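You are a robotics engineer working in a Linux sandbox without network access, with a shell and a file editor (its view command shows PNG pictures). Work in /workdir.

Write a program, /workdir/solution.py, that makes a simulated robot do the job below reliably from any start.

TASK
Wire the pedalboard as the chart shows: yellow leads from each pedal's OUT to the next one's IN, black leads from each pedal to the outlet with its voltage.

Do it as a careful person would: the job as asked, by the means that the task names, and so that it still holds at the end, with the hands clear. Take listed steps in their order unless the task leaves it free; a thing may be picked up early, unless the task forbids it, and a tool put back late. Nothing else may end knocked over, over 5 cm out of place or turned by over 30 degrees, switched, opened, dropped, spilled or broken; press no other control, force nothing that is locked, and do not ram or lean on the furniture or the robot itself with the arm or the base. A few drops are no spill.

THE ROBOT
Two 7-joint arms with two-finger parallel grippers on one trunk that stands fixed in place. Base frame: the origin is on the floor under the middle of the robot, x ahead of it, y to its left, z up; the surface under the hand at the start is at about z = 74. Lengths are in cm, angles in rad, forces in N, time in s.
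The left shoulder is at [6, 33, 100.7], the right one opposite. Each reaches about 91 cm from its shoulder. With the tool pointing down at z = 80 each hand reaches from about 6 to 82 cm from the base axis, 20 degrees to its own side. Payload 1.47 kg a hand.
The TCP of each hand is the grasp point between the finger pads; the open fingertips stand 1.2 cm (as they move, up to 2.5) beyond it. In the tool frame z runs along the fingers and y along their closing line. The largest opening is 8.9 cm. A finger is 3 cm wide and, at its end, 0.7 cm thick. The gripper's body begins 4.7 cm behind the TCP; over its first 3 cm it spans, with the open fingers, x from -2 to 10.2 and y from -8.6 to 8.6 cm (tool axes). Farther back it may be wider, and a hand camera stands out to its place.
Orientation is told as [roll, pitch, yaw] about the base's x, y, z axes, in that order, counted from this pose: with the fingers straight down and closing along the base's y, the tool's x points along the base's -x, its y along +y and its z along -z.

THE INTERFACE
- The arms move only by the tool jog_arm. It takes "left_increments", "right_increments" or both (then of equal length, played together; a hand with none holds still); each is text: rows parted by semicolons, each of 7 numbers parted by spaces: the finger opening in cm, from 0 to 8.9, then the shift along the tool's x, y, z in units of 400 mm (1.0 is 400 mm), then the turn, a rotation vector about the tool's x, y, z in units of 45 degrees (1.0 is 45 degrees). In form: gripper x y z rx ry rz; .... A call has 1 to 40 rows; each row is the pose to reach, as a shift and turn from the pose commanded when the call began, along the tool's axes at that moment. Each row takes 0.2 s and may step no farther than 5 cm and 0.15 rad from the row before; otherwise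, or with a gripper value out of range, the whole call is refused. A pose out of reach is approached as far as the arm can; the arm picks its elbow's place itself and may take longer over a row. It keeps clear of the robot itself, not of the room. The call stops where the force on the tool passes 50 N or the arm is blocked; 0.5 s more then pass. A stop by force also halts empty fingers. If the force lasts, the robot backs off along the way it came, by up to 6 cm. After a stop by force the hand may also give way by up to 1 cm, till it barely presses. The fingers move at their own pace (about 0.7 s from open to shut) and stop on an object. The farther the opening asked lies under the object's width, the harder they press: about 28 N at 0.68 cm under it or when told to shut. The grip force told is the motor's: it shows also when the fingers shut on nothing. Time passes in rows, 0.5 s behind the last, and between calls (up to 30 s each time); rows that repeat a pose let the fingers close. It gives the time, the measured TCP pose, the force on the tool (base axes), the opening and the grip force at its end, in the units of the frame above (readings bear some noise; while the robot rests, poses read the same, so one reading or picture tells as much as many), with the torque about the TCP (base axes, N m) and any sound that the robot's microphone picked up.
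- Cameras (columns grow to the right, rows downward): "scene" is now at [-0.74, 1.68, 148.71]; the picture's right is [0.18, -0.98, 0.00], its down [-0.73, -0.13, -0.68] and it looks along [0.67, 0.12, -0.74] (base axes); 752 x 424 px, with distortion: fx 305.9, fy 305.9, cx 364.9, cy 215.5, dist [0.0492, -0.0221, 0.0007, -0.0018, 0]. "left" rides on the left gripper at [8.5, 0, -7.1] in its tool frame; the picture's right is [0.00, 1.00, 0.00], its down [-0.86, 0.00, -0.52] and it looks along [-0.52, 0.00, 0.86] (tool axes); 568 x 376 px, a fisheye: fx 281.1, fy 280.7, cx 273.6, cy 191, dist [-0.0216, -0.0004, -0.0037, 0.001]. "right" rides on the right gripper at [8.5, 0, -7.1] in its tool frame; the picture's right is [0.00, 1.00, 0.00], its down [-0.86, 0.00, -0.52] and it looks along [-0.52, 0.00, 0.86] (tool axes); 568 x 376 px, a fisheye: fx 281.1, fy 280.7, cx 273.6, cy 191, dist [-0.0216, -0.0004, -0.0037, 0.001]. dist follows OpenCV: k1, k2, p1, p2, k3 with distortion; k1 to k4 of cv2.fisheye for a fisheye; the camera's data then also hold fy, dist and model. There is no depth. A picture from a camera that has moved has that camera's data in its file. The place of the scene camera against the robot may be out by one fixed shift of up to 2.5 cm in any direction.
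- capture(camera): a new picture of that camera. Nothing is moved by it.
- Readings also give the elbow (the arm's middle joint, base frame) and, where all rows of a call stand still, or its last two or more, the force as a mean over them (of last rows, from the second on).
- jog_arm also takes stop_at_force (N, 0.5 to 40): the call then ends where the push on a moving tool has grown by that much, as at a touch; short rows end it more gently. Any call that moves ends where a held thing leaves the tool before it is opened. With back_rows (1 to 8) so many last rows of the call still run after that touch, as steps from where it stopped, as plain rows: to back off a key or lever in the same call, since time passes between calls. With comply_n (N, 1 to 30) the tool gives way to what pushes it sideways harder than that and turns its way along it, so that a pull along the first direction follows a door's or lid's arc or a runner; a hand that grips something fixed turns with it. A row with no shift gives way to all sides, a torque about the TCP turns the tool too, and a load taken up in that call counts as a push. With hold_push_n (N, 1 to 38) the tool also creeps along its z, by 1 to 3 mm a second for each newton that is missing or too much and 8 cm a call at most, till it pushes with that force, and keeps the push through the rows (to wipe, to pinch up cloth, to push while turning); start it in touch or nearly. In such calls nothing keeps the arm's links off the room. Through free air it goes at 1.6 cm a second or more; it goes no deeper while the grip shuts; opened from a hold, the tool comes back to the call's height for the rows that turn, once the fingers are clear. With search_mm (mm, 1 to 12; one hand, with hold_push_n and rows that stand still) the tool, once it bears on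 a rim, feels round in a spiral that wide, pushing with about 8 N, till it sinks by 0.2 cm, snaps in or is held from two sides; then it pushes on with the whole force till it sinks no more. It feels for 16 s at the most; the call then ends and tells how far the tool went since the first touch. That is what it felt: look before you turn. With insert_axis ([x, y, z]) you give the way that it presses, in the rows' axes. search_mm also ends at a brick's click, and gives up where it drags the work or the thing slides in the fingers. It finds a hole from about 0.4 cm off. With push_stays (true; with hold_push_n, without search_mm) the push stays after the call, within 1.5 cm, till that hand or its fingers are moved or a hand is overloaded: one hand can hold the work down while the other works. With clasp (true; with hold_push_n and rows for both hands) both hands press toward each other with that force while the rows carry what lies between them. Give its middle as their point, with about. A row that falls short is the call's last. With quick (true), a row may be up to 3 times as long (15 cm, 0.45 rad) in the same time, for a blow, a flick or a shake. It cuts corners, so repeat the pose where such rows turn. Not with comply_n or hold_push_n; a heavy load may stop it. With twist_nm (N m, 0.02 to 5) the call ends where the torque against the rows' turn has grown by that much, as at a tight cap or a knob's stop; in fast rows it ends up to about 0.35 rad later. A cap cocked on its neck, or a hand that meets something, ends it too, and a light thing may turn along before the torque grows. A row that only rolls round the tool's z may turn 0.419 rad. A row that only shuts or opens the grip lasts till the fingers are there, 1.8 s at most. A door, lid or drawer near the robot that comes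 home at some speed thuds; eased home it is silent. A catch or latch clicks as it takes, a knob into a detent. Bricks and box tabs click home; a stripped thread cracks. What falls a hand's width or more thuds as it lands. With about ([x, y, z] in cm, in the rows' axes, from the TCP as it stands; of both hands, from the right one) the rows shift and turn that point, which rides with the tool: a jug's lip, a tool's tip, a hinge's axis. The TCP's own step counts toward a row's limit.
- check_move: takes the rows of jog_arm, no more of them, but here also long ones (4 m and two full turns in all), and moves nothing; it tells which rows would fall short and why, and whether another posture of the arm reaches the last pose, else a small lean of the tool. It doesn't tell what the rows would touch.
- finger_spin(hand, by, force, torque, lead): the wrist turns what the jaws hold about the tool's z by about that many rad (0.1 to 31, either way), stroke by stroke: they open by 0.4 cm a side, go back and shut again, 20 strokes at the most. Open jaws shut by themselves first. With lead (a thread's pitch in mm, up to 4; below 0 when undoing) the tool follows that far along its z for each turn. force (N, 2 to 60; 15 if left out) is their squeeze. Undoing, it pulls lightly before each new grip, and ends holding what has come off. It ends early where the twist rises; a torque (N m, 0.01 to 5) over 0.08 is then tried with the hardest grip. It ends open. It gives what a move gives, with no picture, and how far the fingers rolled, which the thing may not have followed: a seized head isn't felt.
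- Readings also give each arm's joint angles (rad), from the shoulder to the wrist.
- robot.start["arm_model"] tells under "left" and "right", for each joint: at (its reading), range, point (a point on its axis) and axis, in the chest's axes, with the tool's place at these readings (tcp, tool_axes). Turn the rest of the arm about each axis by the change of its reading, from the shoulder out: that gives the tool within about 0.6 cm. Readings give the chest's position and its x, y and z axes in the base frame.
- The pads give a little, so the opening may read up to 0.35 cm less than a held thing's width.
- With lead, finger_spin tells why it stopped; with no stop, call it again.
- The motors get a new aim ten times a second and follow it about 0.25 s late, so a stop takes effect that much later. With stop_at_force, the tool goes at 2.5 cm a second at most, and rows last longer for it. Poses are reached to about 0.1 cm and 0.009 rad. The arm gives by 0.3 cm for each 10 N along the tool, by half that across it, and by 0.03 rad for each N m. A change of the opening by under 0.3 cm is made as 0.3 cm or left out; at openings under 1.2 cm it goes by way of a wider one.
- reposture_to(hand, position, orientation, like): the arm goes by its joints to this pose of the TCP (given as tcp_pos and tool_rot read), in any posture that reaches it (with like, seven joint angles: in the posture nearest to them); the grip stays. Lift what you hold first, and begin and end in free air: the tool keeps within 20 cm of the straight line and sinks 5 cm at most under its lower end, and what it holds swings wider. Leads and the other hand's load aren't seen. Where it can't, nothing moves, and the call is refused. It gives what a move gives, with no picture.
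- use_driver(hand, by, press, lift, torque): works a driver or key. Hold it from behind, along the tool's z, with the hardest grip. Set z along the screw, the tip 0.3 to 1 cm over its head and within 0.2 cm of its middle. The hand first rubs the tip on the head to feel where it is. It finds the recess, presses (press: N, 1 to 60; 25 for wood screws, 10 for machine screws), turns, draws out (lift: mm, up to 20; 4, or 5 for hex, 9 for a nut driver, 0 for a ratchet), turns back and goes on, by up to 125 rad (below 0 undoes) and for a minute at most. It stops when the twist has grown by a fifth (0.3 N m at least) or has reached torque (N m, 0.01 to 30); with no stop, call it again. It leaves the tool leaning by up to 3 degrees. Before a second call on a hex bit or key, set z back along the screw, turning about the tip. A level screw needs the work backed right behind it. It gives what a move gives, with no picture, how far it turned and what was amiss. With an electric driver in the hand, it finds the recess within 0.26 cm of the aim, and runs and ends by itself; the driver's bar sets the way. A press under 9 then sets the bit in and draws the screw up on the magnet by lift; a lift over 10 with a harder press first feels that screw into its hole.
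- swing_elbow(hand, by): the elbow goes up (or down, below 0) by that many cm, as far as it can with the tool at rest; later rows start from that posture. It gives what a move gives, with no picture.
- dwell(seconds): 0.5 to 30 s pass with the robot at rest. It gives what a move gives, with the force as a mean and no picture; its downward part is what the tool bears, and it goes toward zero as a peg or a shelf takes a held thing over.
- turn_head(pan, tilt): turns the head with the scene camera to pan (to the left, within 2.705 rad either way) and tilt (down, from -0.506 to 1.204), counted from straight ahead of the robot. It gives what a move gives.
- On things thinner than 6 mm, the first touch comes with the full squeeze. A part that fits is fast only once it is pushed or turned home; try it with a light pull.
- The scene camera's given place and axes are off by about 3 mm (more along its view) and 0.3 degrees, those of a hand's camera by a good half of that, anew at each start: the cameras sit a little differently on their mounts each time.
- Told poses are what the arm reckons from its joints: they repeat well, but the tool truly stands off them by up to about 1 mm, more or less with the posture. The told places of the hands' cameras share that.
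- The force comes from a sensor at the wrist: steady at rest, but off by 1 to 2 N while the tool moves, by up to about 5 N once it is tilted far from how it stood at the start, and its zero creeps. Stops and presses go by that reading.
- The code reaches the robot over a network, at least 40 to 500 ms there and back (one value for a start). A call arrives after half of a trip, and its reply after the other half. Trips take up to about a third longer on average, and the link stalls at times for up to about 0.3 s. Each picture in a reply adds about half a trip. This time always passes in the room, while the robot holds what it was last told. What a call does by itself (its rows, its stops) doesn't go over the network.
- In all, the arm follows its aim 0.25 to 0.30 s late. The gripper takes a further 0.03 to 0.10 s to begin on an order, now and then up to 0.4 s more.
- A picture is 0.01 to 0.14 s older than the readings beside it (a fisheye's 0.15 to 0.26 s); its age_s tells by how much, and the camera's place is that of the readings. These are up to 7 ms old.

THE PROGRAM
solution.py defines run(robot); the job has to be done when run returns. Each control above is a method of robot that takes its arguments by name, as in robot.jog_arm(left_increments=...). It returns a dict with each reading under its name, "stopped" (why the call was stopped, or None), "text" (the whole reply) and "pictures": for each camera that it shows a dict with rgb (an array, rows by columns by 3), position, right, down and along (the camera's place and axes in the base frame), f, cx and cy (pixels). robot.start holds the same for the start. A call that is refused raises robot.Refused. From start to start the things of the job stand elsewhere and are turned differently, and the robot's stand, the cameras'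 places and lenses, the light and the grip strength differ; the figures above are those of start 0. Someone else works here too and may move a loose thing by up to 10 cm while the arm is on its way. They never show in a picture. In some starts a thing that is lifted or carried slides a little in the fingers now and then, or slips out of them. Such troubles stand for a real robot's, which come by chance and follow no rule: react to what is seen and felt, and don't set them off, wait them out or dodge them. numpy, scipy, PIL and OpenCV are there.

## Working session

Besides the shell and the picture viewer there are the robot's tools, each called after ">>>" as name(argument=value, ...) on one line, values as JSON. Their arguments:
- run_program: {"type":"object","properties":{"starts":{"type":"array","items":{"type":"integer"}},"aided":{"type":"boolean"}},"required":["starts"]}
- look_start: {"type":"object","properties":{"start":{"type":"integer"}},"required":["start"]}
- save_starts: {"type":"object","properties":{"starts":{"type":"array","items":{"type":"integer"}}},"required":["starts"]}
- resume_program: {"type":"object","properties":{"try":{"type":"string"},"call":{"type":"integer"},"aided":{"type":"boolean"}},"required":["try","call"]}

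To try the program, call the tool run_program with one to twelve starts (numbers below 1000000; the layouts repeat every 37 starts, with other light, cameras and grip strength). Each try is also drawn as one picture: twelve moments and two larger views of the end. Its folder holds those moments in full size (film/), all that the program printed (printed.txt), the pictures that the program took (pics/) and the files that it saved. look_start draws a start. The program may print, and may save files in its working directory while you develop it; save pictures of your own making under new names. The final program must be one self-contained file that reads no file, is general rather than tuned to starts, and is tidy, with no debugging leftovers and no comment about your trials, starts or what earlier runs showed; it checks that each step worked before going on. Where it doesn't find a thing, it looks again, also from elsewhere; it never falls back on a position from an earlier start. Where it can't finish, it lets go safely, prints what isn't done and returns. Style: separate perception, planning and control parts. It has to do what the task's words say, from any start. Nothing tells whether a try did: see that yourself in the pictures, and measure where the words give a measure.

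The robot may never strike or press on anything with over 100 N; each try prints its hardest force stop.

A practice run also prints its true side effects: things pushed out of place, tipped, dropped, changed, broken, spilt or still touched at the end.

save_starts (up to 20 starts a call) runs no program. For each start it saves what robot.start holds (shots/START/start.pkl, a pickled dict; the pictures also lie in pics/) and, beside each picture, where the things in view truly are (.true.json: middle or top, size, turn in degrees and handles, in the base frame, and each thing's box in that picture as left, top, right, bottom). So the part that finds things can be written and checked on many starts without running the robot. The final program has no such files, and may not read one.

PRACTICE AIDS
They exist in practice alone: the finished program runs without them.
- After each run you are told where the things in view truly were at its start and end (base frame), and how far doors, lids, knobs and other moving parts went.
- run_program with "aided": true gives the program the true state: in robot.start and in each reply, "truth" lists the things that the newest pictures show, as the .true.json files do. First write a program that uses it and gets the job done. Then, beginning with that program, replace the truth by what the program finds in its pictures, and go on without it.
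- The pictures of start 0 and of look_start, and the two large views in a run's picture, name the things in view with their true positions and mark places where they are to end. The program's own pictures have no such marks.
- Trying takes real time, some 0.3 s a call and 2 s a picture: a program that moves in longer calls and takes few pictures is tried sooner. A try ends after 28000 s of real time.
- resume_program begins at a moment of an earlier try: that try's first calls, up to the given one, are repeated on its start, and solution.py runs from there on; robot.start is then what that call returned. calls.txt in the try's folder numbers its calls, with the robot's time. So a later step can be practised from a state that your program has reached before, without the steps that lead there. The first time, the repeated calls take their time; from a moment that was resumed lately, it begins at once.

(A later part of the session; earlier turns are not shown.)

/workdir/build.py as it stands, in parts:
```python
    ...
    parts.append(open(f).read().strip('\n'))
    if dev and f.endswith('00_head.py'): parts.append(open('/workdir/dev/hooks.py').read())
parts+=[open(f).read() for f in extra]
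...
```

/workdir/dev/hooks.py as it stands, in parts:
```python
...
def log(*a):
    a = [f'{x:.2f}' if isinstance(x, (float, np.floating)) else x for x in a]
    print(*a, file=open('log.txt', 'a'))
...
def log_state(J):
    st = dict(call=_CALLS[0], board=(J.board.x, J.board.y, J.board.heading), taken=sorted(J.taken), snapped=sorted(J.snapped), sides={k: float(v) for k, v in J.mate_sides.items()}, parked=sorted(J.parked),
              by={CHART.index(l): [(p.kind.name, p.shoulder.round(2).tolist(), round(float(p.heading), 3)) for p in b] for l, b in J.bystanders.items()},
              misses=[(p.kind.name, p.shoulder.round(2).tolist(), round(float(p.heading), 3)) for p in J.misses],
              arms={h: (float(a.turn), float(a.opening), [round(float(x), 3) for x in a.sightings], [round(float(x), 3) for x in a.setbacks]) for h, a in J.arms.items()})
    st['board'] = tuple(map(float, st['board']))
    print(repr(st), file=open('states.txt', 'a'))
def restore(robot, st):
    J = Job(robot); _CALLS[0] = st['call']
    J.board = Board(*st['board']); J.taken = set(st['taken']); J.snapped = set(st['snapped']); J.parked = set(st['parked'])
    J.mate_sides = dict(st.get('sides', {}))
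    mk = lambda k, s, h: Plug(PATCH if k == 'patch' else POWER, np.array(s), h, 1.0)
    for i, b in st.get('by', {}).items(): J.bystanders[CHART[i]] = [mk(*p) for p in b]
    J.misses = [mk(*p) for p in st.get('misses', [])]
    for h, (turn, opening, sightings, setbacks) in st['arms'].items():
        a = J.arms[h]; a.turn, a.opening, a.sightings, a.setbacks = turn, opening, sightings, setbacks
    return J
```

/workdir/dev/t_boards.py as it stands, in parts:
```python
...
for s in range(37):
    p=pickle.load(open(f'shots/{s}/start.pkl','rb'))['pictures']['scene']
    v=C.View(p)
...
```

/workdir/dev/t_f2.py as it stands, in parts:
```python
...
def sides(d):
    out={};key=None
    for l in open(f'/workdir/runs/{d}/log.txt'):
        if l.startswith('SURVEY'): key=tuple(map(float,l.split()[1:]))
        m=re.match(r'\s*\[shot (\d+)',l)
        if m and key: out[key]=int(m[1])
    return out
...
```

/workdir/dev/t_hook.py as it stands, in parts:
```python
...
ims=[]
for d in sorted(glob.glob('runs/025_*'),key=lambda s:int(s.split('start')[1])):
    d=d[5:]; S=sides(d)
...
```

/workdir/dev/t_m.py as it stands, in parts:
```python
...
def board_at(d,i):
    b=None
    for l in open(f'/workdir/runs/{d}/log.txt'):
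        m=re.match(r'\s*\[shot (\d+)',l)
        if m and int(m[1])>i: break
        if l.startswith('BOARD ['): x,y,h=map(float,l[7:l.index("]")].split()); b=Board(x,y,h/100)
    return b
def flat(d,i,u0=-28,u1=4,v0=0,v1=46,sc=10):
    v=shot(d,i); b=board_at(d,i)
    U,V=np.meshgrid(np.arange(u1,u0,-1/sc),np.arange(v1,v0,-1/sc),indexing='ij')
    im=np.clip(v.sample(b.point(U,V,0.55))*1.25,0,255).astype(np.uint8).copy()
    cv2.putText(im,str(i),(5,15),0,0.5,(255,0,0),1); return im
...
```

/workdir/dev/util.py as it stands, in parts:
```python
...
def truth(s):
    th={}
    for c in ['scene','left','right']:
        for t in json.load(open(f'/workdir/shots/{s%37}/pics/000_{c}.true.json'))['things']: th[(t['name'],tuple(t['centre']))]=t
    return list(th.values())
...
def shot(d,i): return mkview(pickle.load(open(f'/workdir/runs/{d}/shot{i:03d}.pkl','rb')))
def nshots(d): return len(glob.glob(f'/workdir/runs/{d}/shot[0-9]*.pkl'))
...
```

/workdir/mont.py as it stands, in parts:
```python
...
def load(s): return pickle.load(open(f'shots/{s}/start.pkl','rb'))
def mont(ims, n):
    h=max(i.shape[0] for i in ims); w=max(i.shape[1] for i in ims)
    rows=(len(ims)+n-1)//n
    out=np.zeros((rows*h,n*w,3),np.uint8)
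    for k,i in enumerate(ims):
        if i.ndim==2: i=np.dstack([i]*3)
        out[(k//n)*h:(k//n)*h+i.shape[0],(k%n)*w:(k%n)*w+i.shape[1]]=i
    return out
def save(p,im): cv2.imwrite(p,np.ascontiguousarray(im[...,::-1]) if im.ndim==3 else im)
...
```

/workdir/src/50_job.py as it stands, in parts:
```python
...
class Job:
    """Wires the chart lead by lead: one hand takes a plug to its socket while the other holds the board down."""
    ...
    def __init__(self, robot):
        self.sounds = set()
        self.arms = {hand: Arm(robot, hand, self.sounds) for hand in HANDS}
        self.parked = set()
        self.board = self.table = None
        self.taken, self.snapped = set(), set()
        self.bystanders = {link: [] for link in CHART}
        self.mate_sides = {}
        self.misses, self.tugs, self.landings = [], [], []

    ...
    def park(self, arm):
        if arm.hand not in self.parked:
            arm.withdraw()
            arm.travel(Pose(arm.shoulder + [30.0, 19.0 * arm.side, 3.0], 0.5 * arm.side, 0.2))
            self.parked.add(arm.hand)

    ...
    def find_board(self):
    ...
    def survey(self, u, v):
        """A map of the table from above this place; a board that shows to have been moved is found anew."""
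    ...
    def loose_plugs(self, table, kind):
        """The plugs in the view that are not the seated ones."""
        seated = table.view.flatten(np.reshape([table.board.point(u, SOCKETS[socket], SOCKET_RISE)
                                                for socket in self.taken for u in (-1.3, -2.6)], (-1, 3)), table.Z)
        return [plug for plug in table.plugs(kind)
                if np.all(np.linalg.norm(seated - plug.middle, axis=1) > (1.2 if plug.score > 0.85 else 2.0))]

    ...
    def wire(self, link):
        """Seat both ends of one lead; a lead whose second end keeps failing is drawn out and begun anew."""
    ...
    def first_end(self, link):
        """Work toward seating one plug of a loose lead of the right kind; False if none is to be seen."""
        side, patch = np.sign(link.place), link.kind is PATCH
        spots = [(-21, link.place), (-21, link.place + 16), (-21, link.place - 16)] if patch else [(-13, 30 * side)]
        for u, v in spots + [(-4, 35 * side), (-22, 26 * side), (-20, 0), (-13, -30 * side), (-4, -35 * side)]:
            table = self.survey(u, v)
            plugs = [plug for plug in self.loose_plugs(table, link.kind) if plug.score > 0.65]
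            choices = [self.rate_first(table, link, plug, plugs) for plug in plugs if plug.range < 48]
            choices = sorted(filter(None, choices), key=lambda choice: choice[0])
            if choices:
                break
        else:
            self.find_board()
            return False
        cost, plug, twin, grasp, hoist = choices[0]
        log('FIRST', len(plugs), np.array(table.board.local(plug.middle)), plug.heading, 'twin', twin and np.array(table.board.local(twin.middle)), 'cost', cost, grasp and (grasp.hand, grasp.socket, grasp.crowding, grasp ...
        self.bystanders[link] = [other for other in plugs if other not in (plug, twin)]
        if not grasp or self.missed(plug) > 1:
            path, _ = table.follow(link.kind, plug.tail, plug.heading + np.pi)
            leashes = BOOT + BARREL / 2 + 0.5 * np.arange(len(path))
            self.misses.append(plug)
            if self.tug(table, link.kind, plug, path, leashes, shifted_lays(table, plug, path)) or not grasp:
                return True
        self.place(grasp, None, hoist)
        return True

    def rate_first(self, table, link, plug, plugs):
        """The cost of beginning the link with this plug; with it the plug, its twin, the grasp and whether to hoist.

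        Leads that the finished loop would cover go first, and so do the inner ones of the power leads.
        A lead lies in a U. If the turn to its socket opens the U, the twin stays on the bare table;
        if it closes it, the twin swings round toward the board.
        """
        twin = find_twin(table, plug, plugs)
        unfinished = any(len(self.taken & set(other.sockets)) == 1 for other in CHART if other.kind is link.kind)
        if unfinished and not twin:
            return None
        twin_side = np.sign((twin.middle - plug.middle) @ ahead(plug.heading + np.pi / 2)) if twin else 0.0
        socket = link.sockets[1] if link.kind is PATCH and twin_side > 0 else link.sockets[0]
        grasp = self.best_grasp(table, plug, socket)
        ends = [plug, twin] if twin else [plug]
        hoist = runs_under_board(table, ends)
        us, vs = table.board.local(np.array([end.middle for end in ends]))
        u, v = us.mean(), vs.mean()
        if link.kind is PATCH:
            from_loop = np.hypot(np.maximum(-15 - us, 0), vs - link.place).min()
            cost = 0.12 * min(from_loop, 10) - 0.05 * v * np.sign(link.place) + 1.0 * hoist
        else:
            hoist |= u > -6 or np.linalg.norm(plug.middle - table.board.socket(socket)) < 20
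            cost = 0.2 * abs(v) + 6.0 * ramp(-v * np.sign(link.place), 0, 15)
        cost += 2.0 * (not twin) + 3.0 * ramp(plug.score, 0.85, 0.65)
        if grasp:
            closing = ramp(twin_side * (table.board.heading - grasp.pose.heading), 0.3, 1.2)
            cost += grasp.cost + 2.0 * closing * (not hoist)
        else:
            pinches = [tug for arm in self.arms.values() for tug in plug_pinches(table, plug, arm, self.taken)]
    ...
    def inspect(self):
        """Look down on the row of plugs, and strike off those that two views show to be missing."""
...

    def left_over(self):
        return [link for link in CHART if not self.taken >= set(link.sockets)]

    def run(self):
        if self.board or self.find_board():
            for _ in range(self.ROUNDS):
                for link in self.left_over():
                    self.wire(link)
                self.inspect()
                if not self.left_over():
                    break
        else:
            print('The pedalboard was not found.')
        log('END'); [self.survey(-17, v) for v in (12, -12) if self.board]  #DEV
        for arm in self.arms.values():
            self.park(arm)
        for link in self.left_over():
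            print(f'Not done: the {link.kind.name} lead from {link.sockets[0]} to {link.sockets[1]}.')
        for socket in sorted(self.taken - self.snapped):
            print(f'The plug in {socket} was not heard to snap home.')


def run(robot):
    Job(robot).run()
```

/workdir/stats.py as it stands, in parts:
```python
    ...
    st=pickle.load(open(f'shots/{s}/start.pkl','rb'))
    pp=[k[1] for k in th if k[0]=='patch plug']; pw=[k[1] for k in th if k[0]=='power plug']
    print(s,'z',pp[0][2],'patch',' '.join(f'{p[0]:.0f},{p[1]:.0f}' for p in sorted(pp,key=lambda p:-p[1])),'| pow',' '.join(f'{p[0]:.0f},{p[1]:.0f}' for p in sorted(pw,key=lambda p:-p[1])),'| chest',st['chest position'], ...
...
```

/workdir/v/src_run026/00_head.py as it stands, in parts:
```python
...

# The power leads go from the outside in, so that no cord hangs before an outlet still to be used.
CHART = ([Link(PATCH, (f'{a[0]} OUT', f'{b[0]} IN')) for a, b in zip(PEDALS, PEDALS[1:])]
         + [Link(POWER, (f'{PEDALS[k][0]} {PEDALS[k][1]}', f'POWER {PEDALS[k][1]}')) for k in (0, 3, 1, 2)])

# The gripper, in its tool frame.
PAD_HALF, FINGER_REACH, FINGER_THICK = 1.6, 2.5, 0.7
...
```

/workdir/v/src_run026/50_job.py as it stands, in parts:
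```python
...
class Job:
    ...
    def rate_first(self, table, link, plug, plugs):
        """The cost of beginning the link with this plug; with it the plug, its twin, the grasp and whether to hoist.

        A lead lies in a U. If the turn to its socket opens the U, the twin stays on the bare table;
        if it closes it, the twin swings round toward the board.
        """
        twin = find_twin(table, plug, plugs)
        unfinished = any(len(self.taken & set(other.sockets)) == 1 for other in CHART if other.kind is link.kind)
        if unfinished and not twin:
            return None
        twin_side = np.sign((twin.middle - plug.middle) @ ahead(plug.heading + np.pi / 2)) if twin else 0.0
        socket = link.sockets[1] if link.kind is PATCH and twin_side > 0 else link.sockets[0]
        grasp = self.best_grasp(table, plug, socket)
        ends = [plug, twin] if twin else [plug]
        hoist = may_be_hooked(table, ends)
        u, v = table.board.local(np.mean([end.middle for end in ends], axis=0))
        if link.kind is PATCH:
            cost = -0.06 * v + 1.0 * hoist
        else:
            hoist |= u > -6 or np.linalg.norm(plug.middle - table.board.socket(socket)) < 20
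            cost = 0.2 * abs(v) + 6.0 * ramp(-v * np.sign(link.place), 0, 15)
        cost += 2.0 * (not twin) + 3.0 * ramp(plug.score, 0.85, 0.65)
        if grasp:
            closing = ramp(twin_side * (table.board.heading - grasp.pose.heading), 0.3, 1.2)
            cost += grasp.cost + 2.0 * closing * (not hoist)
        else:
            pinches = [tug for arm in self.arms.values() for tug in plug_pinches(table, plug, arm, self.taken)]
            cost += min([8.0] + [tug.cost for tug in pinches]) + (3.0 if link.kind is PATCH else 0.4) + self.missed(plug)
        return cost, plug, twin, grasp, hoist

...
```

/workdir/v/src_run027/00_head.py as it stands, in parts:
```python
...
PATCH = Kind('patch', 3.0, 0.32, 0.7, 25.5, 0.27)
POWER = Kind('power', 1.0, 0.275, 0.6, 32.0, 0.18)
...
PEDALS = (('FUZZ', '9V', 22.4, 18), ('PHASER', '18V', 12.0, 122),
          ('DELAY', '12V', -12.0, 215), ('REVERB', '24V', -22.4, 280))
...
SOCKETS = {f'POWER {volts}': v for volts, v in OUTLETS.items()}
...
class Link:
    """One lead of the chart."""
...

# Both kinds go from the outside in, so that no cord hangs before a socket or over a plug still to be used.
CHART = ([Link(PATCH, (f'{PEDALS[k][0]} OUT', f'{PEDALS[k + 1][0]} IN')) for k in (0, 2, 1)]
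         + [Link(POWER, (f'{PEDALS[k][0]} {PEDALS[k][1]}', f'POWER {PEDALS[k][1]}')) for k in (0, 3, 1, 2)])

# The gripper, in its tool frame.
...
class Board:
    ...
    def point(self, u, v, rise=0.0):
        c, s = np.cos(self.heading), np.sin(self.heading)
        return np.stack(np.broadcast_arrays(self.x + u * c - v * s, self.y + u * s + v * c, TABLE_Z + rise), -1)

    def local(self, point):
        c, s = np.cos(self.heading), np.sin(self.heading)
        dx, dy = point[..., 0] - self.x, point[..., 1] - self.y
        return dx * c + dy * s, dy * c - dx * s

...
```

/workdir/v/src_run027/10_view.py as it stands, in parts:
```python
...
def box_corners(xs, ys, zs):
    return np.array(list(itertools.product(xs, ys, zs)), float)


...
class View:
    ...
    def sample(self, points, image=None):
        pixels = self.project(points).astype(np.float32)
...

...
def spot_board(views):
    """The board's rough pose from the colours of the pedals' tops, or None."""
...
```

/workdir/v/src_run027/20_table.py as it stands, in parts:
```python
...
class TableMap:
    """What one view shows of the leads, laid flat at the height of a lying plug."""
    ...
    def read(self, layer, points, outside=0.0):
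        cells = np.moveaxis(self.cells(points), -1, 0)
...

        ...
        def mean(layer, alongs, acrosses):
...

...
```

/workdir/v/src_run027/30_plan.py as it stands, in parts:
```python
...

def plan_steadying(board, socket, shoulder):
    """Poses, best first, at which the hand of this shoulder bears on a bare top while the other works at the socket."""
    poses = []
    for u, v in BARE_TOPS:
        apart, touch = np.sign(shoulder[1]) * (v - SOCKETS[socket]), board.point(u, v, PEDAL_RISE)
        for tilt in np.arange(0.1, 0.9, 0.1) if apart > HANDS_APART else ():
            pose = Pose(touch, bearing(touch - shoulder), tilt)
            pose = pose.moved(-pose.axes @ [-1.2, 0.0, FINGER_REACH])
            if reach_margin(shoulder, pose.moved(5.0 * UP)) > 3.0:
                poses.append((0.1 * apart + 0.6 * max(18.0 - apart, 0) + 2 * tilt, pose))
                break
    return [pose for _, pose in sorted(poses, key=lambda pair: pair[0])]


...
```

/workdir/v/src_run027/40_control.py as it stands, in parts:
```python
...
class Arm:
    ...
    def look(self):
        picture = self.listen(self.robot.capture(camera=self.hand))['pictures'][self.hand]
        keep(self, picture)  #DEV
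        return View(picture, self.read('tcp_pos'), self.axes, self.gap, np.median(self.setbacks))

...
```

```bash
cd /workdir && cat > dev/t_lay.py <<'E'
from dev.util import *
class SV(View):
    def project(self,points):
        q=(points-self.position)@self.rotation; m=q[...,:2]/q[...,2:]; r2=(m**2).sum(-1,keepdims=True)
        return m*(1+self.dist[0]*r2+self.dist[1]*np.minimum(r2,2)**2)*self.focal+self.centre
ims=[];L={}
for s in range(37):
    st=pickle.load(open(f'shots/{s}/start.pkl','rb')); v=SV(st['pictures']['scene'],None,None,8)
    th=truth(s); pl=[np.array(t['centre']) for t in th if t['name']=='patch plug']
    r,g,bl=cv2.split(v.rgb); Y=cv2.GaussianBlur(np.clip((r+g)/2-bl,0,100),(0,0),1)
    sh=box_corners(np.arange(-3,3.1,.3),np.arange(-3,3.1,.3),(0,))
    sc=v.sample((np.array(pl)[None]+sh[:,None]),Y).sum(1); d=sh[sc.argmax()]; v.position=v.position-d
    b=spot_board([v]); 
    if b is None: print(s,'none'); continue
    U,V=np.meshgrid(np.arange(14,-32,-1/2.6),np.arange(50,-48,-1/2.6),indexing='ij')
    im=np.clip(v.sample(b.point(U,V,0.5))*1.2,0,255).astype(np.uint8).copy()
    for vv in (19.2,15.2,8.8,-8.8,-15.2,-19.2): cv2.line(im,(int((50-vv)*2.6),int(14*2.6)),(int((50-vv)*2.6),int((30 if abs(vv)>10 else 22)*2.6)),(255,0,0),1)
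    cv2.putText(im,str(s),(3,14),0,0.5,(255,0,0),2); ims.append(im)
    L[s]=(b,sorted([tuple(np.round(b.local(p))) for p in pl],key=lambda p:-p[1]))
    print(s,round(b.x),[(int(a),int(c)) for a,c in L[s][1]])
save('v/a.png',mont(ims,6))
E
python -m dev.t_lay
```

```text
0 66 [(-13, 16), (-16, 15), (-13, -1), (-16, -3), (-2, -19), (-6, -20)]
1 60 [(-24, 14), (-20, 13), (-19, 2), (-22, 0), (-12, -17), (-15, -19)]
2 none
3 61 [(-5, 33), (-9, 32), (-11, -1), (-7, -3), (-13, -16), (-16, -18)]
4 57 [(-21, 31), (-18, 29), (-8, 15), (-4, 15), (-10, -21), (-14, -22)]
5 62 [(-14, 31), (-18, 30), (-7, 14), (-3, 13), (-18, -15), (-15, -17)]
6 none
7 68 [(-19, 25), (-22, 23), (-7, -9), (-3, -10), (-10, -22), (-13, -25)]
8 63 [(-17, 25), (-13, 23), (-6, 17), (-2, 17), (-22, -14), (-18, -14)]
9 none
10 66 [(-17, 17), (-14, 15), (-8, 5), (-4, 5), (-10, -14), (-6, -14)]
11 72 [(-20, 30), (-16, 28), (-15, -9), (-11, -11), (-7, -21), (-3, -22)]
12 56 [(-20, 28), (-16, 27), (-9, 8), (-6, 6), (-6, -15), (-9, -16)]
13 none
14 60 [(-15, 22), (-11, 21), (-8, -1), (-4, -1), (-12, -14), (-15, -16)]
15 58 [(-22, 25), (-18, 25), (-14, 4), (-18, 3), (-5, -4), (-1, -5)]
16 52 [(-7, 19), (-3, 19), (-10, 6), (-6, 5), (-15, -17), (-11, -18)]
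17 56 [(-12, 22), (-8, 22), (-17, 6), (-21, 5), (-16, -18), (-20, -19)]
18 62 [(-19, 20), (-15, 18), (-8, 3), (-4, 2), (-8, -22), (-12, -23)]
19 57 [(-18, 31), (-14, 30), (-6, -8), (-2, -8), (-13, -17), (-9, -18)]
20 69 [(-21, 24), (-17, 24), (-7, 2), (-3, 1), (-9, -10), (-5, -10)]
21 52 [(-16, 28), (-13, 26), (-10, 3), (-14, 1), (-9, -14), (-12, -16)]
22 58 [(-14, 28), (-17, 26), (-14, 4), (-18, 3), (-4, -16), (-7, -17)]
23 60 [(-16, 21), (-20, 20), (-17, 6), (-13, 5), (-4, -12), (-8, -14)]
24 49 [(-14, 18), (-10, 17), (-12, -4), (-16, -6), (-7, -21), (-11, -22)]
25 65 [(-19, 29), (-16, 27), (-7, 0), (-3, 0), (-24, -14), (-21, -15)]
26 52 [(-14, 17), (-18, 15), (-16, 2), (-20, 1), (-17, -14), (-13, -15)]
27 65 [(-23, 19), (-19, 19), (-15, -4), (-18, -5), (-8, -12), (-4, -12)]
28 58 [(-4, 24), (-7, 22), (-9, 5), (-5, 4), (-20, -20), (-16, -22)]
29 60 [(-20, 29), (-16, 29), (-8, 4), (-11, 2), (-10, -20), (-6, -20)]
30 64 [(-17, 13), (-13, 13), (-17, 2), (-21, 1), (-10, -14), (-6, -14)]
31 54 [(-9, 19), (-6, 17), (-8, 6), (-4, 5), (-4, -4), (-8, -5)]
32 60 [(-5, 25), (-8, 22), (-14, 2), (-10, 1), (-13, -20), (-17, -21)]
33 54 [(-23, 22), (-19, 22), (-16, 0), (-13, -2), (-13, -14), (-17, -15)]
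34 66 [(-9, 16), (-12, 14), (-6, -6), (-9, -7), (-7, -18), (-3, -18)]
35 62 [(-16, 19), (-12, 19), (-4, 2), (-8, 0), (-8, -21), (-4, -21)]
36 64 [(-13, 23), (-9, 23), (-2, 2), (-6, 1), (-7, -8), (-4, -11)]
```

View /workdir/v/a.png

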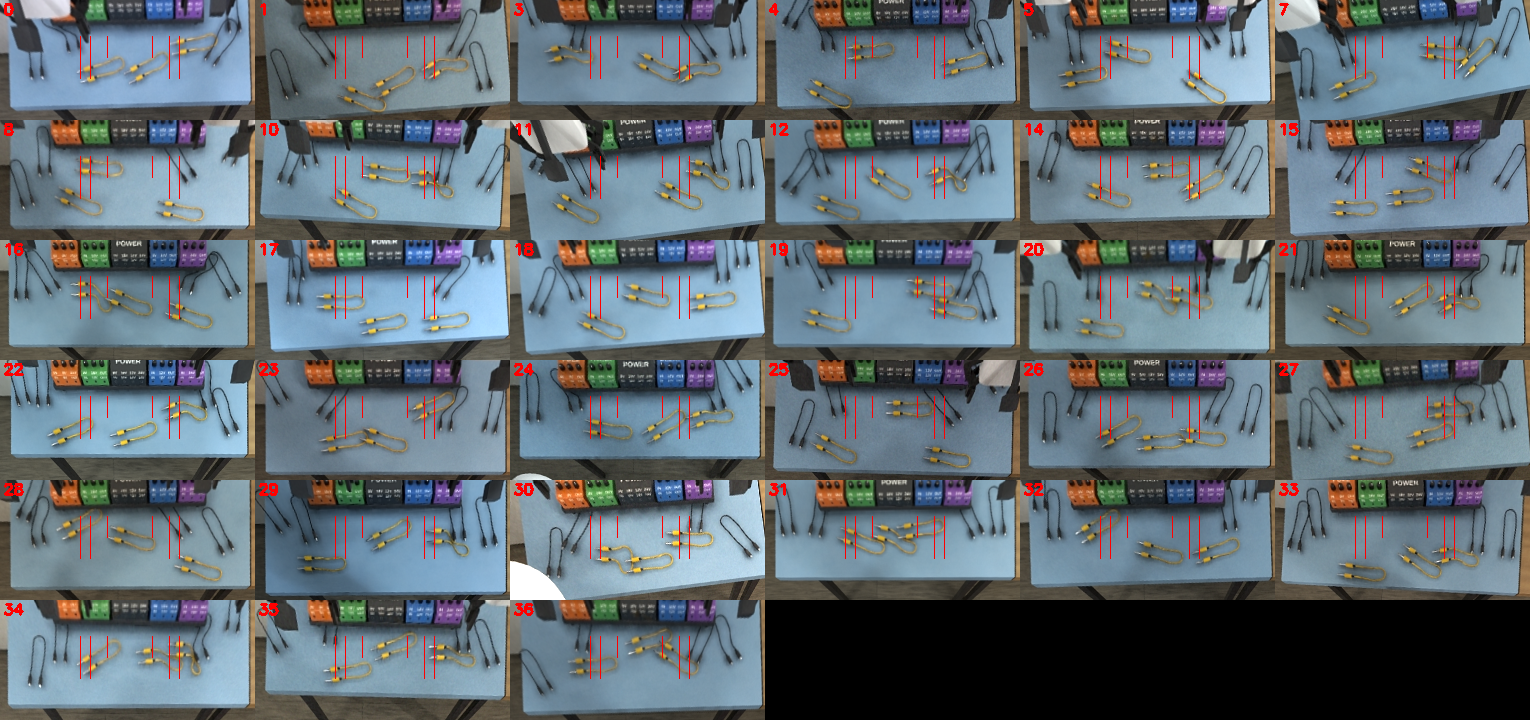

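```bash
cd /workdir && python - <<'E'
def sub(p,a,b):
    s=open(p).read(); assert s.count(a)==1,(p,a,s.count(a)); open(p,'w').write(s.replace(a,b))
sub('src/00_head.py','''# Both kinds go from the outside in, so that no cord hangs before a socket or over a plug still to be used.
CHART = ([Link(PATCH, (f'{PEDALS[k][0]} OUT', f'{PEDALS[k + 1][0]} IN')) for k in (0, 2, 1)]
         + [Link(POWER, (f'{PEDALS[k][0]} {PEDALS[k][1]}', f'POWER {PEDALS[k][1]}')) for k in (0, 3, 1, 2)])
''','''# The power leads go from the outside in, so that no cord hangs before an outlet still to be used.
PATCH_LINKS = [Link(PATCH, (f'{a[0]} OUT', f'{b[0]} IN')) for a, b in zip(PEDALS, PEDALS[1:])]
POWER_LINKS = [Link(POWER, (f'{PEDALS[k][0]} {PEDALS[k][1]}', f'POWER {PEDALS[k][1]}')) for k in (0, 3, 1, 2)]
CHART = PATCH_LINKS + POWER_LINKS
''')
sub('src/30_plan.py','''def plan_steadying(''','''def plan_order(board, plugs):
    """The links in the order of work, each with the place along the board at which to look for its lead.

    The patch leads, whose loose plugs these are, are used from left to right as they lie,
    but a link whose finished loop would cover the next lead waits until that one is used.
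    """
    us, vs = board.local(np.reshape([plug.middle for plug in plugs], (-1, 3)))
    places = np.percentile(vs, (90, 50, 10)) if len(plugs) > 4 else [1.3 * link.place for link in PATCH_LINKS]

    def covers(link, place):
        return np.any((us > -16) & (vs < place - 5) & (vs > SOCKETS[link.sockets[1]] - 3.5))

    return dict(sorted(zip(PATCH_LINKS, places), key=lambda pair: covers(*pair))
                + [(link, 30 * np.sign(link.place)) for link in POWER_LINKS])


def plan_steadying(''')
p='src/50_job.py'
sub(p,'''        self.board = self.table = None
''','''        self.board = self.table = None
        self.order = {link: link.place for link in CHART}
''')
sub(p,'''        side, patch = np.sign(link.place), link.kind is PATCH
        spots = [(-21, link.place), (-21, link.place + 16), (-21, link.place - 16)] if patch else [(-13, 30 * side)]
''','''        place, side = self.order[link], np.sign(link.place) or 1
        spots = [(-21, place), (-21, place + 16), (-21, place - 16)] if link.kind is PATCH else [(-13, place)]
''')
sub(p,'''        us, vs = table.board.local(np.array([end.middle for end in ends]))
        u, v = us.mean(), vs.mean()
        if link.kind is PATCH:
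            from_loop = np.hypot(np.maximum(-15 - us, 0), vs - link.place).min()
            cost = 0.12 * min(from_loop, 10) - 0.05 * v * np.sign(link.place) + 1.0 * hoist
''','''        u, v = table.board.local(np.mean([end.middle for end in ends], axis=0))
        if link.kind is PATCH:
            cost = 0.3 * abs(v - self.order[link]) + 1.0 * hoist
''')
sub(p,'''        Leads that the finished loop would cover go first, and so do the inner ones of the power leads.
''','''        Of the power leads, the one nearest the board goes first, before finished cords cover it.
''')
s=open(p).read()
i=s.index('    def left_over(self):')
s=s[:i]+'''    def left_over(self):
        return [link for link in self.order if not self.taken >= set(link.sockets)]

    def choose_order(self):
        plugs = self.loose_plugs(self.survey(-21, 4), PATCH)
        self.order = plan_order(self.board, [plug for plug in plugs if plug.score > 0.65])
        log('ORDER', len(plugs), [(l.sockets[0], round(float(v))) for l, v in self.order.items()][:3])  #DEV

    def wire_all(self):
        for _ in range(self.ROUNDS):
            for link in self.left_over():
                self.wire(link)
            self.inspect()
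            if not self.left_over():
                break
        log('END'); [self.survey(-17, v) for v in (12, -12)]  #DEV

    def finish(self):
        """Take the hands away, and tell what is not done."""
        for arm in self.arms.values():
            self.park(arm)
        for link in self.left_over():
            print(f'Not done: the {link.kind.name} lead from {link.sockets[0]} to {link.sockets[1]}.')
        for socket in sorted(self.taken - self.snapped):
            print(f'The plug in {socket} was not heard to snap home.')


def run(robot):
    job = Job(robot)
    if job.find_board():
        job.choose_order()
        job.wire_all()
    else:
        print('The pedalboard was not found.')
    job.finish()
'''
open(p,'w').write(s)
sub('dev/hooks.py','''parked=sorted(J.parked),''','''parked=sorted(J.parked), order=[(CHART.index(l), round(float(v), 1)) for l, v in J.order.items()],''')
sub('dev/hooks.py','''    J.mate_sides = dict''','''    J.order = {CHART[i]: v for i, v in st['order']} if 'order' in st else plan_order(J.board, [])
    J.mate_sides = dict''')
E
cat > dev/t_ord.py <<'E'
from dev.t_f2 import *
for d in sorted(glob.glob('runs/025_*'),key=lambda s:int(s.split('start')[1])):
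    d=d[5:]; S=sides(d)
    key=min(S,key=lambda k:abs(k[1]-4)); i=S[key]; J=Job(R); J.board=b=board_at(d,i)
    t=TableMap(shot(d,i),b); plugs=[p for p in J.loose_plugs(t,PATCH) if p.score>0.65]
    o=plan_order(b,plugs)
    print(d,key,len(plugs),[(PATCH_LINKS.index(l),round(v)) for l,v in list(o.items())[:3]],[(round(b.local(p.middle)[1]),round(float(p.score),2)) for p in plugs])
print(plan_order(b,[]).values())
E
python -m dev.t_ord
```

```text
025_start2 (-21.0, 17.2) 6 [(0, 30), (1, 5), (2, -23)] [(30, 0.99), (30, 0.99), (5, 0.97), (5, 0.96), (-23, 0.73), (-23, 0.69)]
025_start3 (-21.0, 17.2) 6 [(0, 31), (1, -3), (2, -18)] [(31, 0.99), (-2, 0.94), (-3, 0.97), (32, 0.99), (-19, 0.88), (-17, 0.84)]
025_start4 (-21.0, 17.2) 6 [(1, 15), (2, -21), (0, 30)] [(15, 1.0), (31, 0.99), (15, 1.0), (29, 0.99), (-21, 0.76), (-22, 0.77)]
025_start5 (-21.0, 17.2) 6 [(1, 13), (2, -17), (0, 30)] [(31, 0.98), (30, 0.99), (13, 0.99), (14, 0.99), (-18, 0.85), (-15, 0.84)]
025_start6 (-21.0, 17.2) 6 [(0, 14), (1, 0), (2, -14)] [(13, 0.99), (15, 0.98), (0, 0.94), (1, 0.89), (-15, 0.85), (-13, 0.84)]
025_start8 (-21.0, 17.2) 6 [(1, 17), (2, -14), (0, 24)] [(25, 0.99), (17, 0.97), (24, 0.99), (17, 0.99), (-15, 0.74), (-14, 0.75)]
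025_start9 (-21.0, 17.2) 5 [(0, 25), (1, 4), (2, -11)] [(25, 0.98), (25, 0.97), (4, 0.91), (2, 0.9), (-19, 0.68)]
025_start10 (-21.0, 17.2) 6 [(0, 15), (1, 4), (2, -15)] [(4, 0.96), (16, 1.0), (14, 0.99), (4, 0.96), (-15, 0.77), (-15, 0.75)]
025_start11 (-21.0, 17.2) 6 [(0, 30), (1, -9), (2, -21)] [(29, 0.99), (31, 0.99), (-8, 0.91), (-10, 0.9), (-21, 0.8), (-22, 0.78)]
025_start12 (-21.0, 17.2) 6 [(0, 28), (1, 7), (2, -16)] [(8, 1.0), (28, 1.0), (29, 0.99), (6, 0.99), (-16, 0.81), (-15, 0.81)]
025_start14 (-21.0, 17.2) 6 [(0, 21), (1, -2), (2, -16)] [(21, 1.0), (22, 0.99), (-1, 0.94), (-2, 0.94), (-17, 0.86), (-15, 0.82)]
025_start15 (-21.0, 17.2) 6 [(0, 26), (2, -5), (1, 4)] [(26, 0.97), (26, 0.97), (-4, 0.96), (3, 0.98), (-6, 0.95), (4, 0.98)]
dict_values([np.float64(22.36), np.float64(0.0), np.float64(-22.36), np.float64(30.0), np.float64(-30.0), np.float64(30.0), np.float64(-30.0)])
```

```bash
cd /workdir && sed -i 's/np.percentile(vs, (90, 50, 10))/np.percentile(vs, (100, 50, 0))/' src/30_plan.py && python build.py && cp src/*.py v/src_run027/ && python -m pyflakes solution.py 2>/dev/null | head
```

```text
(no output)
```

>>> run_program(starts=[79,85,88,20])

```text
start 79: the program ran to its end; ended at 1200 s after 648 calls; force stops 0; side effects: none; picture: runs/027_start79/film.png
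truly, at the start (base frame, cm): patch lead middle [48.2, 24.6, 74.3]; patch plug middle [44.6, 33.5, 74.7], turned -9.0 degrees; patch plug middle [48.5, 34.2, 74.7], turned -26.0 degrees; patch lead middle [55.2, 7.9, 74.3]; patch plug middle [55.7, 17.4, 74.7], turned -35.0 degrees; patch plug middle [59.6, 16.3, 74.7], turned -52.0 degrees; patch lead middle [39.9, -20.5, 74.3]; patch plug middle [43.7, -11.7, 74.7], turned -54.0 degrees; patch plug middle [46.9, -14.0, 74.7], turned -71.0 degrees; power lead middle [74.3, 44.4, 74.3]; power plug middle [64.5, 42.1, 74.6], turned 74.0 degrees; power plug middle [64.3, 46.1, 74.6], turned -24.0 degrees; power lead middle [64.4, 31.5, 74.3]; power plug middle [54.8, 28.4, 74.6], turned 79.0 degrees; power plug middle [54.3, 32.4, 74.6], turned -19.0 degrees; power lead middle [67.5, -16.3, 74.3]
truly, at the end (base frame, cm): patch lead middle [54.8, 19.5, 77.6]; patch plug middle [64.1, 21.6, 78.7], turned 91.0 degrees; patch plug middle [64.1, 17.6, 78.7], turned 108.0 degrees; patch lead middle [56.3, 2.5, 77.3]; patch plug middle [64.1, 11.1, 78.7], turned 95.0 degrees; patch plug middle [64.1, -6.3, 78.7], turned -91.0 degrees; patch lead middle [54.9, -14.9, 77.8]; patch plug middle [64.2, -12.7, 78.7], turned 91.0 degrees; patch plug middle [64.2, -16.7, 78.7], turned 101.0 degrees; power lead middle [54.9, 7.6, 77.1]; power plug middle [62.7, 14.3, 78.7], turned -98.0 degrees; power plug middle [63.1, 4.0, 78.7], turned -91.0 degrees; power lead middle [57.0, 14.9, 77.9]; power plug middle [63.1, 7.0, 78.7], turned 105.0 degrees; power plug middle [63.0, 24.8, 78.7], turned 87.0 degrees; power lead middle [54.6, -11.0, 76.3]

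start 85: the program ran to its end; ended at 1105 s after 524 calls; force stops 0; side effects: none; picture: runs/027_start85/film.png
truly, at the start (base frame, cm): patch lead middle [52.4, 37.4, 74.3]; patch plug middle [56.0, 46.2, 74.7], turned -54.0 degrees; patch plug middle [59.3, 44.0, 74.7], turned -71.0 degrees; patch lead middle [52.5, -2.2, 74.3]; patch plug middle [55.4, 6.9, 74.7], turned -49.0 degrees; patch plug middle [58.9, 4.9, 74.7], turned -66.0 degrees; patch lead middle [59.3, -14.2, 74.3]; patch plug middle [62.3, -6.0, 74.7], turned -31.0 degrees; patch plug middle [66.1, -7.3, 74.7], turned -131.0 degrees; power lead middle [79.7, 47.1, 74.3]; power plug middle [70.5, 51.3, 74.6], turned 35.0 degrees; power plug middle [72.9, 54.6, 74.6], turned -65.0 degrees; power lead middle [70.5, 38.3, 74.3]; power plug middle [61.9, 33.0, 74.6], turned 91.0 degrees; power plug middle [60.5, 36.7, 74.6], turned -9.0 degrees; power lead middle [73.1, -15.1, 74.2]
truly, at the end (base frame, cm): patch lead middle [63.3, 30.5, 77.1]; patch plug middle [72.5, 32.7, 78.7], turned 90.0 degrees; patch plug middle [72.4, 28.7, 78.7], turned 93.0 degrees; patch lead middle [64.1, 13.7, 77.3]; patch plug middle [72.2, 22.3, 78.7], turned 89.0 degrees; patch plug middle [71.6, 4.8, 78.7], turned -102.0 degrees; patch lead middle [62.8, -1.1, 77.7]; patch plug middle [71.4, -1.6, 78.7], turned -142.0 degrees; patch plug middle [71.3, -5.6, 78.7], turned -93.0 degrees; power lead middle [62.7, 20.4, 77.7]; power plug middle [71.1, 25.5, 78.7], turned -114.0 degrees; power plug middle [70.9, 15.1, 78.7], turned -92.0 degrees; power lead middle [63.3, 27.8, 77.1]; power plug middle [71.0, 18.2, 78.7], turned -88.0 degrees; power plug middle [71.6, 35.9, 78.7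], turned 84.0 degrees; power lead middle [64.2, 1.6, 77.8]

start 88: the program ran to its end; ended at 1170 s after 543 calls; force stops 0; side effects: none; picture: runs/027_start88/film.png
truly, at the start (base frame, cm): patch lead middle [43.9, 21.0, 74.3]; patch plug middle [45.2, 30.5, 74.7], turned -39.0 degrees; patch plug middle [48.9, 29.2, 74.7], turned -56.0 degrees; patch lead middle [54.3, -2.1, 74.3]; patch plug middle [51.8, 7.2, 74.7], turned -16.0 degrees; patch plug middle [55.8, 7.4, 74.7], turned -33.0 degrees; patch lead middle [49.8, -15.3, 74.3]; patch plug middle [43.6, -8.0, 74.7], turned 7.0 degrees; patch plug middle [47.2, -6.1, 74.7], turned -6.0 degrees; power lead middle [62.8, 44.8, 74.3]; power plug middle [52.8, 45.6, 74.6], turned 75.0 degrees; power plug middle [53.8, 49.5, 74.6], turned -23.0 degrees; power lead middle [77.6, 40.9, 74.3]; power plug middle [67.9, 38.5, 74.6], turned -39.0 degrees; power plug middle [67.5, 43.0, 74.6], turned 160.0 degrees; power lead middle [64.5, -24.7, 74.3]
truly, at the end (base frame, cm): patch lead middle [52.0, 24.8, 77.8]; patch plug middle [61.3, 26.8, 78.7], turned 90.0 degrees; patch plug middle [61.3, 22.8, 78.7], turned 95.0 degrees; patch lead middle [53.2, 7.9, 77.3]; patch plug middle [61.2, 16.4, 78.7], turned 92.0 degrees; patch plug middle [60.9, -1.1, 78.7], turned -92.0 degrees; patch lead middle [51.5, -9.6, 77.4]; patch plug middle [60.8, -7.5, 78.7], turned 90.0 degrees; patch plug middle [60.7, -11.5, 78.7], turned 93.0 degrees; power lead middle [51.6, 21.2, 76.3]; power plug middle [60.3, 30.0, 78.7], turned 144.0 degrees; power plug middle [59.9, 12.3, 78.7], turned 109.0 degrees; power lead middle [51.3, 14.8, 77.3]; power plug middle [60.0, 9.2, 78.7],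 turned 92.0 degrees; power plug middle [60.2, 19.6, 78.7], turned 125.0 degrees; power lead middle [51.4, 1.0, 76.7]

start 20: the program ran to its end; ended at 1010 s after 549 calls; force stops 0; side effects: none; picture: runs/027_start20/film.png
truly, at the start (base frame, cm): patch lead middle [48.5, 28.5, 74.3]; patch plug middle [47.8, 38.0, 74.7], turned -27.0 degrees; patch plug middle [51.8, 37.5, 74.7], turned -44.0 degrees; patch lead middle [59.4, 7.2, 74.3]; patch plug middle [61.9, 15.4, 74.7], turned -22.0 degrees; patch plug middle [65.8, 14.5, 74.7], turned -176.0 degrees; patch lead middle [59.9, -5.4, 74.3]; patch plug middle [60.0, 4.0, 74.7], turned -40.0 degrees; patch plug middle [63.9, 3.4, 74.7], turned -65.0 degrees; power lead middle [60.0, 50.8, 74.3]; power plug middle [50.2, 48.3, 74.6], turned 75.0 degrees; power plug middle [50.0, 52.3, 74.6], turned -23.0 degrees; power lead middle [71.1, 34.4, 74.3]; power plug middle [61.2, 32.5, 74.6], turned 73.0 degrees; power plug middle [61.3, 36.5, 74.6], turned -81.0 degrees; power lead middle [74.1, -6.2, 74.2]
truly, at the end (base frame, cm): patch lead middle [61.9, 27.6, 77.4]; patch plug middle [70.5, 32.0, 78.7], turned 94.0 degrees; patch plug middle [70.6, 28.0, 78.7], turned 98.0 degrees; patch lead middle [63.4, 13.2, 77.5]; patch plug middle [70.8, 21.6, 78.7], turned -116.0 degrees; patch plug middle [71.5, 4.2, 78.7], turned -89.0 degrees; patch lead middle [63.0, -4.1, 76.7]; patch plug middle [71.8, -2.3, 78.7], turned 93.0 degrees; patch plug middle [72.0, -6.3, 78.7], turned 114.0 degrees; power lead middle [62.5, 22.3, 77.3]; power plug middle [70.1, 14.5, 78.7], turned -91.0 degrees; power plug middle [69.8, 24.8, 78.7], turned -74.0 degrees; power lead middle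 [63.9, 25.7, 77.9]; power plug middle [70.0, 17.5, 78.7], turned -109.0 degrees; power plug middle [69.3, 35.2, 78.7], turned 97.0 degrees; power lead middle [63.2, 0.4, 77.4]
```

```bash
cd /workdir; for s in 79 85 88 20; do echo "--- $s: $(cat runs/027_start$s/printed.txt)"; python dev/hl.py 027_start$s | cut -c1-220; done
cat > dev/t_end.py <<'E'
from dev.t_m import *
ims=[]
for d in sys.argv[1:]:
    n=nshots(d)
    a=flat(d,n-2,u0=-24,u1=6,v0=0,v1=34,sc=11); b=flat(d,n-1,u0=-24,u1=6,v0=-34,v1=0,sc=11)
    im=np.hstack([a,b]); im=np.clip((im/255.)**0.8*255,0,255).astype(np.uint8); cv2.putText(im,d,(5,320),0,0.6,(255,0,0),2); ims.append(im)
save('v/a.png',mont(ims,2))
E
python -m dev.t_end 027_start79 027_start85 027_start88 027_start20
```

```text
--- 79: 
 #0c3 ORDER 6 [('PHASER OUT', 14), ('DELAY OUT', -17), ('FUZZ OUT'
== PHASER OUT, DELAY IN
 a0 #3c11 F6(-9,14) l H0.00 g1.39:2.19 g1.39:2.21 SNAP
 a1 #7c46 M(-1,6)h3.1 20/-5 M(-16,31)h1.8 882/-33 M(-20,31)h1.7 650/-36 M(-20,30)h1.7 828/-33  nograsp TUG(-8,5>-13,-1)
 a2 #12c66 M(-9,-4)h-1.1 2/23  r H0.00 g1.39:2.34 g1.39:2.28 SNAP
== DELAY OUT, REVERB IN
 a0 #16c99 F2(-18,-17) r H0.00 g1.39:2.22 g1.39:2.15 SNAP
 a1 #20c134 M(-14,-8)h1.5 2/23  r H0.00 g1.36:2.39 g1.39:2.33 SNAP
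== FUZZ OUT, PHASER IN
 a0 #24c170 F2(-15,31) l H0.00 g1.39:2.33 g1.39:2.32 SNAP
 a1 #28c205 M(-17,27)h1.8 1/24  l H0.00 g1.39:2.28 g1.39:2.28 SNAP
== FUZZ 9V, POWER 9V
 a0 #32c239 F4(-10,30) l H0.00 g1.21:2.13 hoist LANDING [-19. -4.] g1.21:2.07 SNAP
 a1 #36c277 M(-20,-3)h-2.1 4/21  r H0.00 g1.21:2.15 g1.21:2.16 SNAP
== REVERB 24V, POWER 24V
 a0 #40c310 F4(-7,-22) nograsp TUG(-8,-22>-12,-23)
 a1 #42c322 F4(-12,-22)notwin r H0.00 g1.21:2.09 hoist LANDING [-19. 4.] g1.21:2.04 SNAP
 a2 #46c358 M(-20,-14)h1.6 2/20  r H0.00 g1.16:2.10 g1.21:2.11 SNAP
== PHASER 18V, POWER 18V
 a0 #50c390 F2(0,40) l H0.00 g1.21:2.26 hoist LANDING [-19. 38.] g1.21:2.20 SNAP
 a1 #54c427 M(-15,19)h2.2 5/20  l H0.02
 a2 #56c436 M(-16,20)h2.0 7/18  l H0.00
 a3 #58c445 M(-16,20)h2.0 6/19  l TUG(-11,11>-20,4)
 a4 #60c457 M(-16,20)h2.0 6/19  l TUG(-13,7>-16,11)
 a5 #62c470 ANEW PHASER 18V True STOP@480[ the held thing left the tool;] g0.00:NO
 a6 #64c489 M(-14,20)h1.7 18/7 M(-14,20)h1.7 19/6 M(-14,20)h1.7 17/1 M(-14,20)h1.5 17/8  l H0.08
 a7 #69c502 M(-14,20)h1.6 17/8 M(-14,20)h1.7 20/5 M(-14,20)h1.7 17/0 M(-14,20)h1.5 17/8  l H0.07
 a8 #74c517 M(-15,21)h1.7 19/6 M(-15,21)h1.7 12/13  l TUG(-15,21>-17,29)
 a9 #77c531 M(-16,29)h1.6 3/22  l H0.00 g1.21:2.01 g1.21:2.02 SNAP
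== DELAY 12V, POWER 12V
 a0 #81c564 F3(-10,-31) r H0.00 g1.21:2.13 g1.21:2.08 SNAP
 a1 #85c596 M(-15,-38)h-1.7 5/20  r H0.00 g1.21:2.20 g1.21:2.16 SNAP END
--- 85: 
 #0c3 ORDER 6 [('FUZZ OUT', 32), ('PHASER OUT', -9), ('DELAY OUT',
== FUZZ OUT, PHASER IN
 a0 #3c11 F4(-14,29) l H0.00 g1.40:2.29 g1.40:2.22 SNAP
 a1 #7c46 M(-16,27)h1.7 2/23  l H0.00 g1.36:2.23 g1.40:2.24 SNAP
== PHASER OUT, DELAY IN
 a0 #11c78 F4(-14,-10) l H0.00 g1.40:2.31 g1.40:2.24 SNAP
 a1 #15c111 M(-6,0)h0.7 2/23  l H0.00 g1.36:2.04 g1.36:2.00 SNAP
== DELAY OUT, REVERB IN
 a0 #19c144 F2(-10,-21) r H0.00 g1.40:2.25 g1.40:2.27 SNAP
 a1 #23c179 M(-6,-23)h-0.6 3/22  r H0.02 g1.40:2.21 g1.40:2.15 SNAP
== FUZZ 9V, POWER 9V
 a0 #27c212 F3(-12,23)notwin l H0.00 g1.20:2.11 hoist HAUL LANDING [-19. -4.] g1.20:2.11 SNAP
 a1 #31c252 M(-3,38)h2.5 205/-18 M(-1,41)h2.5 398/-10 M(-3,38)h2.5 277/-10 M(-3,38)h2.5 74/-10  nograsp TUG(-10,7>-20,14)
 a2 #36c270 M(-11,8)h-0.4 2/23  l H0.00 g1.20:2.19 g1.20:2.17 SNAP
== REVERB 24V, POWER 24V
 a0 #40c302 F4(-8,-31) r H0.00 g1.20:2.11 hoist LANDING [-24. -0.] g1.20:2.15 SNAP
 a1 #44c341 M(-22,2)h2.3 3/22  l H0.00 g1.20:2.05 g1.20:2.05 SNAP
== PHASER 18V, POWER 18V
 a0 #48c372 F2(-3,38) l H0.00 g1.20:2.01 hoist LANDING [-19. 38.] g1.20:2.06 SNAP
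 a1 #52c408 M(-22,36)h2.2 3/22  l H0.00 g1.20:2.09 g1.20:2.11 SNAP
== DELAY 12V, POWER 12V
 a0 #56c443 F2(-15,-38) r H0.00 g1.20:2.05 g1.20:2.12 SNAP
 a1 #60c474 M(-19,-37)h-2.0 4/21  l H0.00 g1.20:2.06 g1.20:2.07 SNAP END
--- 88: 
 #0c3 ORDER 5 [('FUZZ OUT', 22), ('PHASER OUT', 0), ('DELAY OUT', 
== FUZZ OUT, PHASER IN
 a0 #3c11 F2(-13,20) l H0.00 g1.40:2.34 g1.40:2.30 SNAP
 a1 #7c45 M(-12,26)h1.3 2/23  l H0.00 g1.40:2.37 g1.36:2.33 SNAP
== PHASER OUT, DELAY IN
 a0 #11c76 F2(-9,-1) l H0.00 g1.40:2.43 g1.40:2.28 SNAP
 a1 #15c112 M(-4,0)h-0.6 2/18  nograsp TUG(-9,4>-13,-1)
 a2 #17c124 M(-10,-4)h-1.2 2/18  l H0.00 g1.40:2.33 g1.40:2.30 SNAP
== DELAY OUT, REVERB IN
 a0 #21c160 F2(-13,-15) r H0.00 g1.40:2.24 g1.40:2.08 SNAP
 a1 #25c193 M(-14,-8)h1.5 2/23  r H0.00 g1.40:2.36 g1.40:2.31 SNAP
== FUZZ 9V, POWER 9V
 a0 #29c227 F2(-10,38) l H0.00 g1.20:2.03 hoist LANDING [-19. -4.] g1.20:1.90 SNAP
 a1 #33c265 M(-18,1)h-1.7 1/24  l H0.00 g1.20:2.11 g1.20:2.11 SNAP
== REVERB 24V, POWER 24V
 a0 #37c298 F4(-14,-36) r H0.00 g1.20:2.10 hoist LANDING [-19. 4.] g1.20:2.01 SNAP
 a1 #41c336 M(-20,3)h2.2 4/12  l H0.00 g1.20:2.16 g1.20:2.07 SNAP
== PHASER 18V, POWER 18V
 a0 #45c368 F1(-17,38)notwin l H0.00 g1.20:2.11 g1.20:1.90 SNAP
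 a1 #49c400 M(-4,26)h0.6 2/23  nograsp TUG(-8,24>-15,24)
 a2 #51c412 M(-12,28)h1.1 2/23  l H0.00 g1.20:2.12 g1.16:2.08 SNAP
== DELAY 12V, POWER 12V
 a0 #55c444 F2(-6,-29) nograsp TUG(-6,-29>-10,-33)
 a1 #57c456 F2(-9,-32) r H0.00 g1.20:2.09 hoist LANDING [-18. -39.] g1.20:1.94 SNAP
 a2 #61c493 M(-19,-20)h-1.5 2/23  r H0.00 g1.20:2.13 g1.20:2.07 SNAP END
--- 20: 
 #0c3 ORDER 6 [('FUZZ OUT', 25), ('DELAY OUT', -10), ('PHASER OUT'
== FUZZ OUT, PHASER IN
 a0 #3c11 F6(-19,25) l H0.00 g1.39:2.30 g1.39:2.26 SNAP
 a1 #7c43 M(-18,26)h1.9 2/23  l H0.00 g1.39:2.29 g1.39:2.31 SNAP
== DELAY OUT, REVERB IN
 a0 #11c77 F6(-8,-10) r H0.00 g1.39:2.19 g1.39:2.11 SNAP
 a1 #15c113 M(-14,-8)h1.5 2/12  r H0.18
 a2 #17c120 M(-14,-8)h1.5 2/12  r TUG(-15,-14>-17,-5)
 a3 #19c132 M(-15,-5)h1.7 2/6  r H0.12
 a4 #21c139 M(-15,-5)h1.7 2/6  r H0.13 g1.39:2.66 g1.39:2.58 SNAP
== PHASER OUT, DELAY IN
 a0 #25c172 F2(-15,3) l H0.00 g1.39:2.21 g1.39:2.22 SNAP
 a1 #29c207 M(-8,1)h-0.7 3/22  l H0.00 g1.39:2.13 g1.39:2.14 SNAP
== FUZZ 9V, POWER 9V
 a0 #33c238 F4(-9,24) l H0.00 g1.21:2.17 hoist LANDING [-19. -4.] g1.21:2.14 SNAP
 a1 #37c275 M(-16,-4)h-1.9 4/21  l H0.00 g1.21:2.13 g1.21:2.10 SNAP
== REVERB 24V, POWER 24V
 a0 #41c307 F3(-8,-22)notwin r H0.00 g1.21:2.23 hoist LANDING [-23. 1.] g1.21:2.06 SNAP
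 a1 #45c345 M(-23,2)h2.1 4/21  l H0.00 g1.21:2.12 g1.21:2.14 SNAP
== PHASER 18V, POWER 18V
 a0 #49c377 F2(-20,40) l H0.00 g1.21:2.04 g1.21:2.04 SNAP
 a1 #53c410 M(-22,34)h2.2 5/20  l H0.00 g1.21:2.11 g1.21:2.13 SNAP
== DELAY 12V, POWER 12V
 a0 #57c443 F2(-14,-37) r H0.00 g1.21:2.04 g1.21:1.87 nosnap search SNAP
 a1 #61c485 M(-19,-38)h-1.8 4/21  r!indirect H0.00 g1.16:2.28 SETDOWN [-23. -27.]
 a2 #64c500 M(-25,-28)h-1.5 5/20  l H0.00 g1.21:2.29 g1.21:2.22 SNAP END
```

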